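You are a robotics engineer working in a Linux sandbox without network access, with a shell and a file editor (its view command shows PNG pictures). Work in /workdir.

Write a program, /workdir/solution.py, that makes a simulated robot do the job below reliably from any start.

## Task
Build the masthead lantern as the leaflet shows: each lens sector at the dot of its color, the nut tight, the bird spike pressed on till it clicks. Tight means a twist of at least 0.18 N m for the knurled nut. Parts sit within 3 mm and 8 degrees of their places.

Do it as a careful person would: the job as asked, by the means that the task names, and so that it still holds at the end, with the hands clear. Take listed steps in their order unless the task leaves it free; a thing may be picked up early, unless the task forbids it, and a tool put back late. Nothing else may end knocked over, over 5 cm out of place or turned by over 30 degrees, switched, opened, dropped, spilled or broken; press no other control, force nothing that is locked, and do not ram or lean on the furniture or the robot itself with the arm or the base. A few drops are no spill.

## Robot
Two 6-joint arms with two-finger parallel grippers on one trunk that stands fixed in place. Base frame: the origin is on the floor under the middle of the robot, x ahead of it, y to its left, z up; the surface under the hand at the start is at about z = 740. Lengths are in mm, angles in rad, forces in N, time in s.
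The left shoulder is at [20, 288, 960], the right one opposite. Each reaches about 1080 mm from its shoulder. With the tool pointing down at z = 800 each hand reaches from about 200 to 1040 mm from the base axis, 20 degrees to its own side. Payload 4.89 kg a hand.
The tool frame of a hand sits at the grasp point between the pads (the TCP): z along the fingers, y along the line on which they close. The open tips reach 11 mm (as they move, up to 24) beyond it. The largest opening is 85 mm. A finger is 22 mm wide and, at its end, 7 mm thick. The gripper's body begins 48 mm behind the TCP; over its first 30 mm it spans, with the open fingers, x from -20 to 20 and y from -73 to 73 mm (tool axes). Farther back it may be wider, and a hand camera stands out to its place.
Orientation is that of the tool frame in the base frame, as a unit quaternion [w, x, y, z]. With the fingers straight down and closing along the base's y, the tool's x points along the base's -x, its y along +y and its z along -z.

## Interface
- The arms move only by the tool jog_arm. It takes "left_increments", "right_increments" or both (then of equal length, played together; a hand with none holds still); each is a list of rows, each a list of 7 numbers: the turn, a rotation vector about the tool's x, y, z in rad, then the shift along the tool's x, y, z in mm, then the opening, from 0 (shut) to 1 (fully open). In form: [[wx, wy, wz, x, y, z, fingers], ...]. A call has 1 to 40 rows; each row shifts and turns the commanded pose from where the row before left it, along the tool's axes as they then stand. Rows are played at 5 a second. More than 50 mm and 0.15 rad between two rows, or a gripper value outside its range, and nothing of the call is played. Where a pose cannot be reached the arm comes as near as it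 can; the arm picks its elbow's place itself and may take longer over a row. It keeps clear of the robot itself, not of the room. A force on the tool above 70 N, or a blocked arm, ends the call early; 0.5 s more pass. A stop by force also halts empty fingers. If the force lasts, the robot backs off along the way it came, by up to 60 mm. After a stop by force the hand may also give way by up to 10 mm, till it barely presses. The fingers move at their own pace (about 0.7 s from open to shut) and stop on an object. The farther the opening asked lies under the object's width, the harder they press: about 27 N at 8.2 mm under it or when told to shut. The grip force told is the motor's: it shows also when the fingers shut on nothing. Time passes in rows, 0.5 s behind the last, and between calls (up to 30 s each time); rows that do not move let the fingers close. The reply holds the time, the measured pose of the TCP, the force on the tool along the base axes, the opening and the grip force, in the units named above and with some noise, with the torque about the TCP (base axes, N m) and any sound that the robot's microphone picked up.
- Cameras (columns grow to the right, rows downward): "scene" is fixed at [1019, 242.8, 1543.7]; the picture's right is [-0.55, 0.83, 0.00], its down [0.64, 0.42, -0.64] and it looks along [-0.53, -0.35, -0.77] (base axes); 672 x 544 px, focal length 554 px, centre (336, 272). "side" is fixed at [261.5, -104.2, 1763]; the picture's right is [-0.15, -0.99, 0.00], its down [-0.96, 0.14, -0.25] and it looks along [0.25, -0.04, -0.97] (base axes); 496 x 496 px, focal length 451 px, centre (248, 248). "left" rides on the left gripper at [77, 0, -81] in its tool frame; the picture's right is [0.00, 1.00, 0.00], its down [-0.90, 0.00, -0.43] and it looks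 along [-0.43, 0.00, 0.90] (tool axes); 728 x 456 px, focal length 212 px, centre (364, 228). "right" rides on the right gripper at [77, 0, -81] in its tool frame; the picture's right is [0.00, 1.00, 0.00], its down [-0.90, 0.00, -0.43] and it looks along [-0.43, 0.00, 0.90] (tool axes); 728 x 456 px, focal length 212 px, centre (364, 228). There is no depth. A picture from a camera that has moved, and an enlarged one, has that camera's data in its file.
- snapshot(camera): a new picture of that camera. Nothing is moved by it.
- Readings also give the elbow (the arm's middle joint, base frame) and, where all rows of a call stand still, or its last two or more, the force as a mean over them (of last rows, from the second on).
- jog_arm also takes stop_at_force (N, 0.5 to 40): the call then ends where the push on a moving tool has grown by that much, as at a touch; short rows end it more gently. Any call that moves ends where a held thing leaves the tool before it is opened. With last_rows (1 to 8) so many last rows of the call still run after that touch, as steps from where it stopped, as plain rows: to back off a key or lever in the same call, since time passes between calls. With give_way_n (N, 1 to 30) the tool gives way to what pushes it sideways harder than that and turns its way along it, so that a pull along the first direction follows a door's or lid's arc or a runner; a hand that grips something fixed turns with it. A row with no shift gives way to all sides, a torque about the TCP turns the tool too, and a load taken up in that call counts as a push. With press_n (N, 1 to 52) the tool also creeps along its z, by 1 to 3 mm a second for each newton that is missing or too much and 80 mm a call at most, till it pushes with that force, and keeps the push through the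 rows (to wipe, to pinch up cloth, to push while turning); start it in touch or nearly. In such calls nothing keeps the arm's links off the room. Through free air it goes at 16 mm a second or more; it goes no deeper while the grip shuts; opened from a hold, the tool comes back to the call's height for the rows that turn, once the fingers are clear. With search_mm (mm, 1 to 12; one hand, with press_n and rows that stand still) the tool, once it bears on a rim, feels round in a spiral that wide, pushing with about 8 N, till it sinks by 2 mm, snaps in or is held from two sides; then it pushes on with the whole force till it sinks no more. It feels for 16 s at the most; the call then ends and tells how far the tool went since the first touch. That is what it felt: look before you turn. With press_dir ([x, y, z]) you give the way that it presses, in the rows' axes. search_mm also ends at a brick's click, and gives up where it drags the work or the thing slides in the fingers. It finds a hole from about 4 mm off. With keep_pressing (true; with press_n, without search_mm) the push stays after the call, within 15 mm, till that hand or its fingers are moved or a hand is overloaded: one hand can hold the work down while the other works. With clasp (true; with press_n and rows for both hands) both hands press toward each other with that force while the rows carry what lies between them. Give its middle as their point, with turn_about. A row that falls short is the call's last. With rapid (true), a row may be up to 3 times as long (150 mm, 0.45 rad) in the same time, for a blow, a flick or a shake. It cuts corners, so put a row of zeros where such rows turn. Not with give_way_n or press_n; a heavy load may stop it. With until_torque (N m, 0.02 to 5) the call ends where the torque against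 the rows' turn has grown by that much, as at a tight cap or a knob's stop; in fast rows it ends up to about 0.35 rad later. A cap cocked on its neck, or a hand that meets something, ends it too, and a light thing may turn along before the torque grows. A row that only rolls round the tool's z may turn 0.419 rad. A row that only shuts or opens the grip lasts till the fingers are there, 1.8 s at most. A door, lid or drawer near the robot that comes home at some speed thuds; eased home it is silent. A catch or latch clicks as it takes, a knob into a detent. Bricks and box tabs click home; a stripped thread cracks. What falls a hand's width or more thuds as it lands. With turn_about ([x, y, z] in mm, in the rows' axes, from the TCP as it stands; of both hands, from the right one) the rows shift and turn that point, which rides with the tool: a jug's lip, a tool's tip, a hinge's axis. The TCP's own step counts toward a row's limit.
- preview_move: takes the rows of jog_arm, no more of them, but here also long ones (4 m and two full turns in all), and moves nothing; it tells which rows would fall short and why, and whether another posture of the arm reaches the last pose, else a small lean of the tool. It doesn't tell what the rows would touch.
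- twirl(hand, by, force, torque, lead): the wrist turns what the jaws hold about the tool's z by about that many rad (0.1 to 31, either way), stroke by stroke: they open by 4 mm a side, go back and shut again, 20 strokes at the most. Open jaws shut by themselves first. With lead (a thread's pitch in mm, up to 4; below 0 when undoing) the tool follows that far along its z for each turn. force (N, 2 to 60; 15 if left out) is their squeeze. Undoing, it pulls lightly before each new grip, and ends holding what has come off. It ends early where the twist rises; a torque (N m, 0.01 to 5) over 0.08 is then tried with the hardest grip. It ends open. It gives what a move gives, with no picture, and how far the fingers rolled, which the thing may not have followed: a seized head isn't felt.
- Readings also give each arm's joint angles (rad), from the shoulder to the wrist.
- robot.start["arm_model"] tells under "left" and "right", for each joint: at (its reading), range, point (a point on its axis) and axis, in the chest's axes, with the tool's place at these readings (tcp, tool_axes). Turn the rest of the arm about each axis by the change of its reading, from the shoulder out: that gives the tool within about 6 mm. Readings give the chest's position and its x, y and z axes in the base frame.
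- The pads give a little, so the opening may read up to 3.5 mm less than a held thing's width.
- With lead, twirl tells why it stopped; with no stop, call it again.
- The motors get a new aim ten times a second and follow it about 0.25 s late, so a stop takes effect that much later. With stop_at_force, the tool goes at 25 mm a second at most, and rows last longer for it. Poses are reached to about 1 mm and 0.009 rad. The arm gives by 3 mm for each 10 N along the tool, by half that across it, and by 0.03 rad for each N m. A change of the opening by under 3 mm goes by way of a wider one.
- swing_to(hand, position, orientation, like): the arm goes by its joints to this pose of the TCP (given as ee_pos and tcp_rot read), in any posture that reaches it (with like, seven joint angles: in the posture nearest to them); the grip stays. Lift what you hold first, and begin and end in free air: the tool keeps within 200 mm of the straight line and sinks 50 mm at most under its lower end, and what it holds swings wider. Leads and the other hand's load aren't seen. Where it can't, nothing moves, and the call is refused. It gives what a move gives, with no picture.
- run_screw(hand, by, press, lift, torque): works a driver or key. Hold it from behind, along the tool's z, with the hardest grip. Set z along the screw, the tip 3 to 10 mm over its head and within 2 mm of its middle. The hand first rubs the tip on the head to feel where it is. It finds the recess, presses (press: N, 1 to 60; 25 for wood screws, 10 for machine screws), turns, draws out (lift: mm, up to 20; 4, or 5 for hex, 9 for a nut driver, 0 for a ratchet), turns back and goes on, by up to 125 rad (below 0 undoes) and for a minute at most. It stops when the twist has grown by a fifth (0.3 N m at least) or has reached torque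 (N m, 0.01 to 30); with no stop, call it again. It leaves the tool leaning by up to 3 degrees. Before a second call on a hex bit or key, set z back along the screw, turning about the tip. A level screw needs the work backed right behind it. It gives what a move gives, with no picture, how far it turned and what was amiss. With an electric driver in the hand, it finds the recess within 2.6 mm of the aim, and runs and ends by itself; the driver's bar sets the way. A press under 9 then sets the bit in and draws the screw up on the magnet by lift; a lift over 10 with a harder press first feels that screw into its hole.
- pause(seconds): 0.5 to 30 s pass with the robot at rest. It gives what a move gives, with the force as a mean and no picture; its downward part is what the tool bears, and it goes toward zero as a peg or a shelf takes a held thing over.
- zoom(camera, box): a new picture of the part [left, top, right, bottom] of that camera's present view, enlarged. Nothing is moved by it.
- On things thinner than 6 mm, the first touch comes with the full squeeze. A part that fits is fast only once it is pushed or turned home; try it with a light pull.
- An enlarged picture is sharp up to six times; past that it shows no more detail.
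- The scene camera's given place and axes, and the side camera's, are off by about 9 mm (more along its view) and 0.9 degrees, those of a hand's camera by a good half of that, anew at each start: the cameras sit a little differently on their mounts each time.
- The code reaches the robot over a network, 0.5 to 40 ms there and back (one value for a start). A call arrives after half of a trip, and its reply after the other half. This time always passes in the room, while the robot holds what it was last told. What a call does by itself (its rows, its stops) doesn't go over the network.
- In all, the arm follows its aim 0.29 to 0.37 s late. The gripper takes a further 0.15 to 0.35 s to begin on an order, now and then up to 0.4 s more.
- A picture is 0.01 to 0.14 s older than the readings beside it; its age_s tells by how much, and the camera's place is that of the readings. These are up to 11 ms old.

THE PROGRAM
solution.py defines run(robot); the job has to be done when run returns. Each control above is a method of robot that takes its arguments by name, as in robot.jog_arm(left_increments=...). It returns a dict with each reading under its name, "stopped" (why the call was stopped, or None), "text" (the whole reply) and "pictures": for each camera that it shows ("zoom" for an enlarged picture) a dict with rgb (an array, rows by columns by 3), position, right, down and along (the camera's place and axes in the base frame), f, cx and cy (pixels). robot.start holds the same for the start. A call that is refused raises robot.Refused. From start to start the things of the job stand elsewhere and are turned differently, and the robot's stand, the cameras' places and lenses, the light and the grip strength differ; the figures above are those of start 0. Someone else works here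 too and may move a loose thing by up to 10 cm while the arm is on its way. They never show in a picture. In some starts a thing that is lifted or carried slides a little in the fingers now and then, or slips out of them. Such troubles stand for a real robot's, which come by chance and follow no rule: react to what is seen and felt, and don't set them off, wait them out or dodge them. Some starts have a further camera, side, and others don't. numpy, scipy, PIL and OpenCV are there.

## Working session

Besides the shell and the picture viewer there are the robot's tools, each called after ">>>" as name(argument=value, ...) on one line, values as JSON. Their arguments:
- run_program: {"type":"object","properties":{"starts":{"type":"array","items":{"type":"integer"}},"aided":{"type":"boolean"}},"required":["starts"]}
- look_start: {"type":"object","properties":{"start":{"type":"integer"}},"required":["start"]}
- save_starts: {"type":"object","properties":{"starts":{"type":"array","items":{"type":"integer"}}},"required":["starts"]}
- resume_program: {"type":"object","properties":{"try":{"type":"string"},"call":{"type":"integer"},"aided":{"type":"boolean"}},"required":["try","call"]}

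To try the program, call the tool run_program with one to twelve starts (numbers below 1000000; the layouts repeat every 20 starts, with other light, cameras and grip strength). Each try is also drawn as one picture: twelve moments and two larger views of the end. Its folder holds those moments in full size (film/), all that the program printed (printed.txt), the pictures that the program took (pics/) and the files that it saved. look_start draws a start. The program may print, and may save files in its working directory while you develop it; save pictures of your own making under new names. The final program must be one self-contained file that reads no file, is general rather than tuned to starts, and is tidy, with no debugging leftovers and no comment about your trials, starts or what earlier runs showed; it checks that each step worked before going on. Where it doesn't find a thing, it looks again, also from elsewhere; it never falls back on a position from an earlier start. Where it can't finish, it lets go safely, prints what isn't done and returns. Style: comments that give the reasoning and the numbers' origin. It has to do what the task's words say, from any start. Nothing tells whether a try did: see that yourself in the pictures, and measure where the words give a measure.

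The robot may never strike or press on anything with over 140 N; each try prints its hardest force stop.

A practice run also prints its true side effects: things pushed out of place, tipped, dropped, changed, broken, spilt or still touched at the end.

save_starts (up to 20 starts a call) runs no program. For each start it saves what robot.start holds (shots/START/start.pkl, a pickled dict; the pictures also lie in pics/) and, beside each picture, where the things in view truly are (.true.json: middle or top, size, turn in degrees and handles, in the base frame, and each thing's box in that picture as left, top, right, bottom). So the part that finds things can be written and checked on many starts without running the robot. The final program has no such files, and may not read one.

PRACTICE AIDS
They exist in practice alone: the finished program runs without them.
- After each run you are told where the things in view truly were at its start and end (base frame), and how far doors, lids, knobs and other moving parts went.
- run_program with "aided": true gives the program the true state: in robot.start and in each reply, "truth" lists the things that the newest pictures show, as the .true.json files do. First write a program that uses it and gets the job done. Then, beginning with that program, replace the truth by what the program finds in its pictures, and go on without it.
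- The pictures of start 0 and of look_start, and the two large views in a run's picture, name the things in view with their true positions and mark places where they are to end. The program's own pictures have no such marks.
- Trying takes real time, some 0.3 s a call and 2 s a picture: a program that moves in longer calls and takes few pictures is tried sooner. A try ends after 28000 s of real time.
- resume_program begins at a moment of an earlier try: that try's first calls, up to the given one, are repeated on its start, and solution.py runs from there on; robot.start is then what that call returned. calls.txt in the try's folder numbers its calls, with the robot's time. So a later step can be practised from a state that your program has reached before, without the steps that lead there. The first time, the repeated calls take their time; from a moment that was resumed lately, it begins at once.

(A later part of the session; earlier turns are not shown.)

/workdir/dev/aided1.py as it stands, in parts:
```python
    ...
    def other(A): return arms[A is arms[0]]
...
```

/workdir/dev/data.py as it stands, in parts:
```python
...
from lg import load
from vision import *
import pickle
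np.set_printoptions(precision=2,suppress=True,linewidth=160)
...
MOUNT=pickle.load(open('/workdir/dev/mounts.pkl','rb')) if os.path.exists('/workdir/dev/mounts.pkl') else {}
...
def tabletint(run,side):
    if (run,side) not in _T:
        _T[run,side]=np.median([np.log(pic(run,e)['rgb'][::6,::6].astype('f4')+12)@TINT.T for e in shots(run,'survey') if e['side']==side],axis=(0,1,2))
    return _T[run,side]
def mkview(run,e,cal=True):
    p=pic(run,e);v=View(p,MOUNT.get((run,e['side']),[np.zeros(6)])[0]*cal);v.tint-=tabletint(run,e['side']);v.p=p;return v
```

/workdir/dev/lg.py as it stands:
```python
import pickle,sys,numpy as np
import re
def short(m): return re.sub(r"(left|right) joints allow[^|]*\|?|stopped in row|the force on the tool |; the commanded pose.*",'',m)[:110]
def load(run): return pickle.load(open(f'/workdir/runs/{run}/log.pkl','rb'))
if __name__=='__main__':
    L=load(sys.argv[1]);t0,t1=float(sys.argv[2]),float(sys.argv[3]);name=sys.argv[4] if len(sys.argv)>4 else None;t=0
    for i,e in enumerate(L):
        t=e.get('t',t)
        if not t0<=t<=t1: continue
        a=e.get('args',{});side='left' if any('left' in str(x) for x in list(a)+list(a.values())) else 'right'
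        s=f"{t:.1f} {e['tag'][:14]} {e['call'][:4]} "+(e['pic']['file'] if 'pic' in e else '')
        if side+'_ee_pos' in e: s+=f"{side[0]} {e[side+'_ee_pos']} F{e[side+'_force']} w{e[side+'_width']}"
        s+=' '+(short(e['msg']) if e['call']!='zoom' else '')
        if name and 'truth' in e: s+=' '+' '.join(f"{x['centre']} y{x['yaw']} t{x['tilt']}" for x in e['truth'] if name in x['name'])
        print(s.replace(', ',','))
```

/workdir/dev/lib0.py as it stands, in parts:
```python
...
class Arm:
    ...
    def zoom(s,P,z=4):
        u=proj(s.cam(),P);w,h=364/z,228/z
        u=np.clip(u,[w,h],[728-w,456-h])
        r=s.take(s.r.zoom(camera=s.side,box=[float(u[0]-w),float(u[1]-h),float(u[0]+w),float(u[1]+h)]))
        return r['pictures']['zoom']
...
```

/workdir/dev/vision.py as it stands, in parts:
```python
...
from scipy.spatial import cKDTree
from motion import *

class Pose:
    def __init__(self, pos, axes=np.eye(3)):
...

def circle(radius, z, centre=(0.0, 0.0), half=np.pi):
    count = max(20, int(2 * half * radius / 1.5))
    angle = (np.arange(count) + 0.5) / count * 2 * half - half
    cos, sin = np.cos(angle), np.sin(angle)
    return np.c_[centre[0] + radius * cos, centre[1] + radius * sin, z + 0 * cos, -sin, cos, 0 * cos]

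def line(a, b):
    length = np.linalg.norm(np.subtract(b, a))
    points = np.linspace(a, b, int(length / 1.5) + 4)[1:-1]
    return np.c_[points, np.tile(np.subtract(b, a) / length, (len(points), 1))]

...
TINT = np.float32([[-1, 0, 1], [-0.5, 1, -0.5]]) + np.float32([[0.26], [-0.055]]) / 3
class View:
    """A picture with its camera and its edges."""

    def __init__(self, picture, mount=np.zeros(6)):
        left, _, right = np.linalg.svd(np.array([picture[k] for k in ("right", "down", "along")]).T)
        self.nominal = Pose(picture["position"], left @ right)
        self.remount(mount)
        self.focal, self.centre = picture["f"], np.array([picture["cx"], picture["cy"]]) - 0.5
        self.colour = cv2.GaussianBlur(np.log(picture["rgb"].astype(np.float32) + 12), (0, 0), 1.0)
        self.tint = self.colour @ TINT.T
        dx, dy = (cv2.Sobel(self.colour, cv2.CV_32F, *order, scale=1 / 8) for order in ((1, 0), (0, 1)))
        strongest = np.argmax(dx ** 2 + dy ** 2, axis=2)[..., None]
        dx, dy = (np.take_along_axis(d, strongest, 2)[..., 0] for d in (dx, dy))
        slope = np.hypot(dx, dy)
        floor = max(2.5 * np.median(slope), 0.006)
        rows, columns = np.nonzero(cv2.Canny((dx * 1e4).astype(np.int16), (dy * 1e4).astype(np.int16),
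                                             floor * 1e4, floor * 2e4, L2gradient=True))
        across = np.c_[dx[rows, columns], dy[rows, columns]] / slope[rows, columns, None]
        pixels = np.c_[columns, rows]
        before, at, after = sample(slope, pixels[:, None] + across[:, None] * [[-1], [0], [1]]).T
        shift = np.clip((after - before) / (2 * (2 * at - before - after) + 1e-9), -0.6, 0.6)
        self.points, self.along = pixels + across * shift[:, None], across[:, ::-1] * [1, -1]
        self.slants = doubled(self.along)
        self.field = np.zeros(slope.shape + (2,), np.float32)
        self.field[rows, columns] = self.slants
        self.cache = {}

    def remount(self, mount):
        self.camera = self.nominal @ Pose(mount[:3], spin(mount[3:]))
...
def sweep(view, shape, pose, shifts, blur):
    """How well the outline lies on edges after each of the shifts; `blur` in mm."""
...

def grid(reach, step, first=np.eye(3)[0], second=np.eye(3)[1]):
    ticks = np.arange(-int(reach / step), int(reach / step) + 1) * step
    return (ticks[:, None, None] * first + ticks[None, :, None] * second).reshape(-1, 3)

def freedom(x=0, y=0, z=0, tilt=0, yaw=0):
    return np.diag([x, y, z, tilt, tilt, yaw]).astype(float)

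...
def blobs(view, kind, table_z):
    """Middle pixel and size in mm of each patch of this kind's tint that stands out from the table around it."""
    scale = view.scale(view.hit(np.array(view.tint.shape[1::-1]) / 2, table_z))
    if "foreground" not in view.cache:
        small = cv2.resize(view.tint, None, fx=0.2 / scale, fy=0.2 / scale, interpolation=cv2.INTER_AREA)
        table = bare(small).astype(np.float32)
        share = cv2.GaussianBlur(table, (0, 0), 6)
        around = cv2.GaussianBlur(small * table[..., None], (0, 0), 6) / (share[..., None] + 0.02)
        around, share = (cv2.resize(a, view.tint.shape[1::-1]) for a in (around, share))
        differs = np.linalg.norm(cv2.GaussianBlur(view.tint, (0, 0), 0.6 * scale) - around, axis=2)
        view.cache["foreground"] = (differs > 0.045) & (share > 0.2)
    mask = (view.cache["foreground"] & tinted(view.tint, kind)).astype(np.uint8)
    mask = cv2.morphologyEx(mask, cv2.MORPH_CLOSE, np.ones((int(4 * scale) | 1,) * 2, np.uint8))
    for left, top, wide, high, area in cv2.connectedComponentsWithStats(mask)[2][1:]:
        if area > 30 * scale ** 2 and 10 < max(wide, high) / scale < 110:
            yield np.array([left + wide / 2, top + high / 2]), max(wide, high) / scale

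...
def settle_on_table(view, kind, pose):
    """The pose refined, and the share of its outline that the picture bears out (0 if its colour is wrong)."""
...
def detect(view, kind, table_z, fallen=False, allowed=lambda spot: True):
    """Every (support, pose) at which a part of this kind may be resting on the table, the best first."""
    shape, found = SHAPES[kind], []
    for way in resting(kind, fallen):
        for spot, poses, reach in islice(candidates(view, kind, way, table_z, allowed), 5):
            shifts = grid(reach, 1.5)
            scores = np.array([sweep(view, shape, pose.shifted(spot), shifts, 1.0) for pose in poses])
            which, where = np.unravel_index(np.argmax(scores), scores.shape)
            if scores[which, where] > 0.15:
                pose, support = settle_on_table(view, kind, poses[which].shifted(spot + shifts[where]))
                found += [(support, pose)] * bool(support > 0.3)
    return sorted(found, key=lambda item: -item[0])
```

View /workdir/v/a.png

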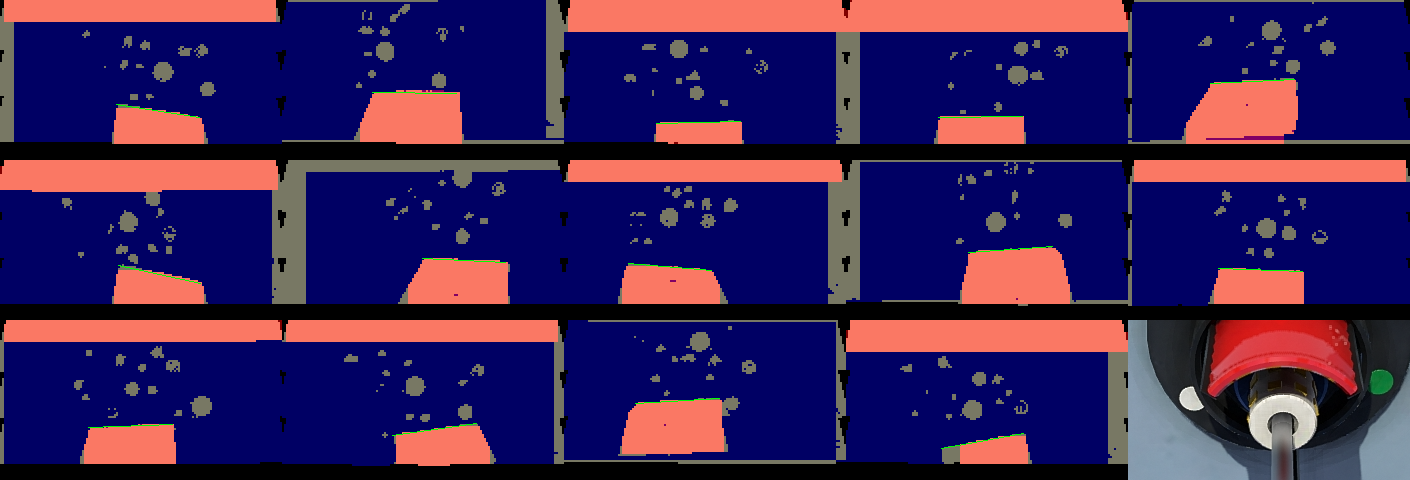

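```bash
cd /workdir/dev; cp motion.py motion_old.py; cp vision.py vision_old.py
cat > geometry.py <<'E'
from dataclasses import dataclass
from itertools import islice, product

import cv2
import numpy as np
from scipy.optimize import least_squares
from scipy.spatial import cKDTree
from scipy.spatial.transform import Rotation

UP = np.array([0.0, 0.0, 1.0])
deg = np.radians
norm = np.linalg.norm


class Trouble(Exception):
    """A step cannot be done, and trying again would not help."""


class Dropped(Exception):
    """The part is no longer between the fingers."""


def spin(vector):
    return Rotation.from_rotvec(vector).as_matrix()


def rotvec(matrix):
    return Rotation.from_matrix(matrix).as_rotvec()


def heading(angle):
    return np.array([np.cos(angle), np.sin(angle), 0.0])


def wrap(angle):
    return (angle + np.pi) % (2 * np.pi) - np.pi


def apart(a, b):
    """Distance seen from above."""
    return norm((a - b)[..., :2], axis=-1)


def grid(reach, step):
    ticks = np.arange(-int(reach / step), int(reach / step) + 1) * step
    return np.array(list(product(ticks, ticks, [0.0])))


class Pose:
    def __init__(self, pos, axes=np.eye(3)):
        self.pos, self.axes = np.array(pos, float), axes

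    def __matmul__(self, other):
        return Pose(self.out(other.pos), self.axes @ other.axes)

    def out(self, points):
        return points @ self.axes.T + self.pos

    def into(self, points):
        return (points - self.pos) @ self.axes

    def inverse(self):
        return Pose(-self.pos @ self.axes, self.axes.T)

    def shifted(self, by):
        return Pose(self.pos + by, self.axes)

    def turned(self, by, about):
        turn = spin(by)
        return Pose(about + turn @ (self.pos - about), turn @ self.axes)

    def angle_to(self, other):
        return norm(rotvec(self.axes.T @ other.axes))

    @property
    def yaw(self):
        return np.arctan2(self.axes[1, 0], self.axes[0, 0])
E
cat > motion.py <<'E'
from geometry import *


def tool_axes(yaw, lean=0.0):
    """Fingers down, camera behind the heading `yaw`; `lean` swings the fingertips forward."""
    return spin(UP * yaw) @ np.diag([-1.0, 1.0, -1.0]) @ spin([0.0, -lean, 0.0])


def yaw_and_lean(axes):
    yaw = np.arctan2(-axes[0, 1], axes[1, 1])
    return yaw, np.arctan2(axes[:, 2] @ heading(yaw), -axes[2, 2])


def fingertip(width):
    """How far the tips reach past the TCP: they swing on a 57 mm link, from 24 mm shut to 11 mm open."""
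    sine = width / 114.3 - 0.092
    return 24.3 - 57.15 * (1 - np.sqrt(1 - sine ** 2))


def gripper_hull(width):
    """Points that fill the fingers, their links, the body, the camera and the flange (tool frame)."""
    half = width / 2
    boxes = [(-11, 11, half, half + 13, -15, fingertip(width)),
             (-14, 14, half, 35 + 0.37 * width, -40, -15),
             (-20, 20, 0, 60 + 0.15 * width, -80, -48),
             (-52, 37, 0, 37, -120, -80),
             (37, 100, 0, 25, -120, -80),
             (-37, 37, 0, 37, -240, -120)]
    points = np.vstack([list(product(*(np.linspace(a, b, int((b - a) / 15) + 2) for a, b in zip(box[::2], box[1::2]))))
                        for box in boxes])
    return np.vstack([points, points * [1, -1, 1]])


def camera_pose(picture):
    left, _, right = np.linalg.svd(np.array([picture[key] for key in ("right", "down", "along")]).T)
    return Pose(picture["position"], left @ right)


class Arm:
    """One arm: where it is, where it was told to be, and the rows that take it elsewhere."""
    NEAREST, LONGEST = 310, 800

    def __init__(self, robot, side):
        self.robot, self.side = robot, side
        self.sign = 1 if side == "left" else -1
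        start = robot.start
        self.pivot = np.add(start["chest position"],
                            np.array(start["arm_model"][side]["point"][0]) @ start["chest axes"])
        self.opening = 85.0
        self.read(start)
        self.aim = self.tool
        self.lens = start["pictures"][side]
        self.camera = self.tool.inverse() @ camera_pose(self.lens)
        self.mount, self.table_tint = np.zeros(6), np.zeros(2, np.float32)

    def read(self, reply):
        w, x, y, z = reply[self.side + "_tcp_rot"]
        self.tool = Pose(reply[self.side + "_ee_pos"], Rotation.from_quat([x, y, z, w]).as_matrix())
        self.twist = np.dot(reply[self.side + "_torque"], UP)
        self.width = reply[self.side + "_width"]
        self.stopped, self.text = reply["stopped"], reply["text"]

    def out_to_wrist(self, tool):
        return (tool.pos - 242 * tool.axes[:, 2] - self.pivot) * [1, 1, 0]

    def azimuth(self, tool):
        out = self.out_to_wrist(tool)
        return np.arctan2(out[1], out[0]) + self.sign * np.arcsin(min(1, 134 / norm(out)))

    def posture(self, tool):
        """The end of the forearm, the stretch to it from the shoulder, and the roll of the last joint."""
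        across = heading(self.azimuth(tool) + np.pi / 2)
        link = np.cross(tool.axes[:, 2], across)
        link /= norm(link)
        wrist = tool.pos - 242 * tool.axes[:, 2] - 100 * link
        stretch = norm(np.cross(wrist - self.pivot, across))
        return wrist, stretch, np.arctan2(tool.axes[:, 1] @ link, -tool.axes[:, 0] @ link)

    def reaches(self, tool):
        _, stretch, roll = self.posture(tool)
        return norm(self.out_to_wrist(tool)) > self.NEAREST - 5 and stretch < self.LONGEST and abs(roll) < 2.9

    def hull(self, tool, opening):
        wrist = self.posture(tool)[0]
        return np.vstack([tool.out(gripper_hull(opening)), wrist + grid(60, 30) - 60 * UP])

    def within_reach(self, tool):
        """The pose, moved straight toward the shoulder or away from it as far as the arm's reach asks."""
        out = self.out_to_wrist(tool)
        return tool.shifted(out / norm(out) * (max(0, self.NEAREST - norm(out))
                                               - 1.3 * max(0, self.posture(tool)[1] - self.LONGEST + 5)))

    def between(self, begin, end, step, turn=0.13):
        """Poses after `begin` up to `end`, turning the way that doesn't wind the last joint to its stop."""
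        angles, rests = [], []
        for pose in (begin, end):
            yaw, lean = yaw_and_lean(pose.axes)
            middle = self.azimuth(pose) if begin.angle_to(end) > 0.15 or not angles else angles[0][0]
            angles.append(np.array([middle + wrap(yaw - middle), lean]))
            rests.append(rotvec(tool_axes(yaw, lean).T @ pose.axes))
        count = 1 + int(max(norm(end.pos - begin.pos) / step,
                            (norm(angles[1] - angles[0]) + norm(rests[1] - rests[0])) / turn))
        return [Pose(pos, tool_axes(*angle) @ spin(rest)) for pos, angle, rest in
                zip(*(np.linspace(*ends, count + 1)[1:] for ends in ((begin.pos, end.pos), angles, rests)))]

    def rows(self, poses):
        steps = [a.inverse() @ b for a, b in zip([self.aim] + poses, poses)]
        return [[float(v) for v in (*rotvec(s.axes), *s.pos, self.opening / 85)] for s in steps]

    def can_visit(self, tools):
        """Ask the robot itself, which also knows its body and the other arm."""
        poses = [self.aim]
        for tool in tools:
            poses += [self.within_reach(pose) for pose in self.between(poses[-1], tool, 200, 0.6)[:-1]] + [tool]
        try:
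            reply = self.robot.preview_move(**{self.side + "_increments": self.rows(poses[1:])})
        except self.robot.Refused:
            return True
        return "fall short" not in reply["text"]

    def play(self, poses, **options):
        """One row for each pose. True if none was stopped and the hand is where it was sent."""
        for first in range(0, len(poses), 40):
            some = poses[first:first + 40]
            self.read(self.robot.jog_arm(**{self.side + "_increments": self.rows(some)}, **options))
            self.aim = some[-1]
            if (self.stopped or "press_n" in options
                    or norm(self.tool.pos - self.aim.pos) > 6 or self.tool.angle_to(self.aim) > 0.05):
                self.aim = self.tool
                return False
        return True

    def move(self, *corners, step=40.0, **options):
        poses = [self.aim]
        for corner in corners:
            poses += self.between(poses[-1], corner, step)
        return self.play(poses[1:] + poses[-1:], **options)

    def settle(self, tool, point):
        """Bring `point` (tool frame) right over its place. The joints stick, so each try comes from 5 mm above."""
        arrived = self.move(tool)
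        for _ in range(3):
            error = (tool.out(point) - self.tool.out(point)) * [1, 1, 0]
            if not arrived or norm(error) < 0.45:
                break
            aim = self.aim.shifted(0.3 * error)
            arrived = self.move(aim.shifted(5 * UP), aim.shifted(5 * UP), aim)
        return arrived

    def grip(self, opening):
        self.opening = float(np.clip(opening, 0, 85))
        self.play([self.aim] * 3)

    def picture(self, point, reach):
        """An enlarged picture of what lies within `reach` mm of the point."""
        seen = (self.tool @ self.camera).into(point)
        half = np.array(self.lens["rgb"].shape[1::-1]) / 2
        box = half * np.clip(reach * self.lens["f"] / seen[2] / half[1], 1 / 6, 1)
        middle = np.clip([self.lens["cx"], self.lens["cy"]] + self.lens["f"] * seen[:2] / seen[2], box, 2 * half - box)
        return self.robot.zoom(camera=self.side, box=[*map(float, middle - box), *map(float, middle + box)])["pictures"]["zoom"]
E
python - <<'E'
s=open('vision.py').read()
i=s.index("def circle(")
s="from motion import *\n\n"+s[i:]
i=s.index("def grid(");j=s.index("def freedom(")
s=s[:i]+s[j:]
s=s.replace('''    def __init__(self, picture, mount=np.zeros(6)):
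        left, _, right = np.linalg.svd(np.array([picture[k] for k in ("right", "down", "along")]).T)
        self.nominal = Pose(picture["position"], left @ right)
''','''    def __init__(self, picture, mount, table_tint):
        self.nominal = camera_pose(picture)
''').replace("self.tint = self.colour @ TINT.T","self.tint = self.colour @ TINT.T - table_tint").replace("np.linalg.norm","norm")
s=s.replace('''def freedom(''','''def best_of(view, shape, poses, reach, step):
    """The pose and level shift, out of all those given, whose outline lies best on edges."""
    shifts = grid(reach, step)
    scores = np.array([sweep(view, shape, pose, shifts, 0.7 * step) for pose in poses])
    which, where = np.unravel_index(np.argmax(scores), scores.shape)
    return poses[which].shifted(shifts[where]), scores[which, where]

def freedom(''')
s=s.replace('''            shifts = grid(reach, 1.5)
            scores = np.array([sweep(view, shape, pose.shifted(spot), shifts, 1.0) for pose in poses])
            which, where = np.unravel_index(np.argmax(scores), scores.shape)
            if scores[which, where] > 0.15:
                pose, support = settle_on_table(view, kind, poses[which].shifted(spot + shifts[where]))
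''','''            pose, score = best_of(view, shape, [pose.shifted(spot) for pose in poses], reach, 1.5)
            if score > 0.15:
                pose, support = settle_on_table(view, kind, pose)
''')
s=s.replace("        self.cache = {}\n","        self.cache = {}\n        self.middle = np.array(slope.shape[::-1]) / 2\n").replace("np.array(view.tint.shape[1::-1]) / 2","view.middle")
open('vision.py','w').write(s)
s=open('data.py').read()
s=s.replace("v=View(p,MOUNT.get((run,e['side']),[np.zeros(6)])[0]*cal);v.tint-=tabletint(run,e['side']);","v=View(p,MOUNT.get((run,e['side']),[np.zeros(6)])[0]*cal,tabletint(run,e['side']));")
s=s.replace("from vision import *","from vision import *\nimport vision,geometry;vision.Pose=geometry.Pose")
open('data.py','w').write(s)
E
python - <<'E'
import pickle
s=pickle.load(open('/workdir/shots/0/start.pkl','rb'));print(s.keys(),s.get('stopped','nostopped'),{k:(v if k!='rgb' else v.shape) for k,v in s['pictures']['left'].items()})
E
grep -n "def \|^class " vision.py | tr '\n' ' '
```

```text
dict_keys(['stopped', 'text', 't', 'left_ee_pos', 'left_tcp_rot', 'left_force', 'left_torque', 'left_width', 'left_finger_force', 'left_joint angles', 'left_elbow', 'right_ee_pos', 'right_tcp_rot', 'right_force', 'right_torque', 'right_width', 'right_finger_force', 'right_joint angles', 'right_elbow', 'chest position', 'chest axes', 'pictures', 'arm_model']) None {'position': array([ 467.5,  132.5, 1129.7]), 'right': array([0.0011, 1.    , 0.002 ]), 'down': array([ 0.903 , -0.0019,  0.4297]), 'along': array([ 0.4297,  0.0012, -0.903 ]), 'f': 212.0, 'cx': 364.0, 'cy': 228.0, 'age_s': 0.027, 'rgb': (456, 728, 3)}
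3:def circle(radius, z, centre=(0.0, 0.0), half=np.pi): 9:def line(a, b): 14:class Shape: 17:    def __init__(self, section, half=np.pi, marks=(), rims=None): 39:    def contains(self, points): 45:    def outline(self, eye): 59:def sight_lines(edges, eye, lengths): 63:class Stack: 67:    def __init__(self, pieces): 70:    def outline(self, eye): 81:def sample(image, pixels): 87:def doubled(vectors): 94:class View: 97:    def __init__(self, picture, mount, table_tint): 121:    def remount(self, mount): 124:    def project(self, points): 128:    def hit(self, pixels, z): 132:    def shows(self, pixels, border=2): 135:    def scale(self, point): 138:    def trace(self, shape, pose): 147:    def nearest(self, pixels, along, reach): 156:def fit(view, shape, pose, freedom, reaches=(5, 3, 2, 1.5)): 177:def sweep(view, shape, pose, shifts, blur): 187:def best_of(view, shape, poses, reach, step): 194:def freedom(x=0, y=0, z=0, tilt=0, yaw=0): 198:def mirrored(half, height): 228:def tinted(tint, kind): 232:def bare(tint): 235:def blobs(view, kind, table_z): 252:def ring_centres(view, shape, pose, table_z): 271:def surrounded(view, spot, radius): 277:def resting(kind, fallen): 292:def settle_on_table(view, kind, pose): 303:def read_dots(view, pose): 318:def candidates(view, kind, poses, table_z, allowed): 335:def detect(view, kind, table_z, fallen=False, allowed=lambda spot: True): 
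```

```bash
cd /workdir/dev; python - <<'E'
from lg import load
L=load('018_start5');seen=set()
import re
for e in L:
    m=e.get('msg','');k=re.sub(r'[-\d.]+','#',m)
    if k not in seen and e['call']!='note' and len(seen)<14: seen.add(k);print(e['call'],e['tag'],m[:420])
E
cat ../solution.py | head -30
```

```text
jog_arm  right joints allow a turn about the tool's z of: [3.84, -2.269]
jog_arm  left joints allow a turn about the tool's z of: [2.094, -3.84]
zoom survey 3.00 times; it has an f, cx and cy of its own
jog_arm over red right joints allow a turn about the tool's z of: [5.061, -0.873] | stopped in row 2 (right hand): the force on the tool changed by as much as was asked; the commanded pose now lies on the row's line, as far along as the tool got
jog_arm hold left joints allow a turn about the tool's z of: [2.967, -2.967] | stopped in row 2 (left hand): the force on the tool changed by as much as was asked; the commanded pose now lies on the row's line, as far along as the tool got
import sys; sys.path.insert(0,'/workdir/dev')
from motion import *
def run(robot):
    A=Arm(robot,'right');L=Arm(robot,'left');f=open('o.txt','w')
    L.travel(np.array([400,580,1040.]),tool_axes(0),1000);A.travel(np.array([450,-200,1000.]),tool_axes(0),1000)
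    def ok(p,ax):
        a=A.aim_pos,A.aim_axes
        rows=A.rows_to(np.array([*p[:2],950]),ax,step=100)+A.rows_to(p,ax,step=100);A.aim_pos,A.aim_axes=a
        t=robot.preview_move(right_increments=rows[:40])['text'];print(p,t,file=f)
        return '.' if 'every row' in t else 'B' if 'body' in t else 'O' if 'other arm' in t else 'S' if 'itself' in t else 'J'
    for az in (0,45):
        for d in (210,240,270,300,330):
            p=A.pivot+heading(deg(az))*d;p[2]=765;a=A.azimuth(p,tool_axes(0))
            print(az,d,''.join(ok(p,tool_axes(a+deg(y))) for y in(-160,-90,0,90,160)),end=' | ')
    for x in (180,240,300):
        print('\n',x,''.join(ok(np.array([x,y,765.]),tool_axes(0)) for y in range(-100,401,100)),end=' ')
    for x in (280,340):
      for y in (-100,0,150):
        b=np.array([x,y,760.]);a=A.azimuth(b,tool_axes(0))
        print('hold',x,y,''.join(ok(b-heading(a+deg(t))*25,tool_axes(a+deg(t),deg(45))) for t in(-60,-30,0,30,60)),end=' | ')
```

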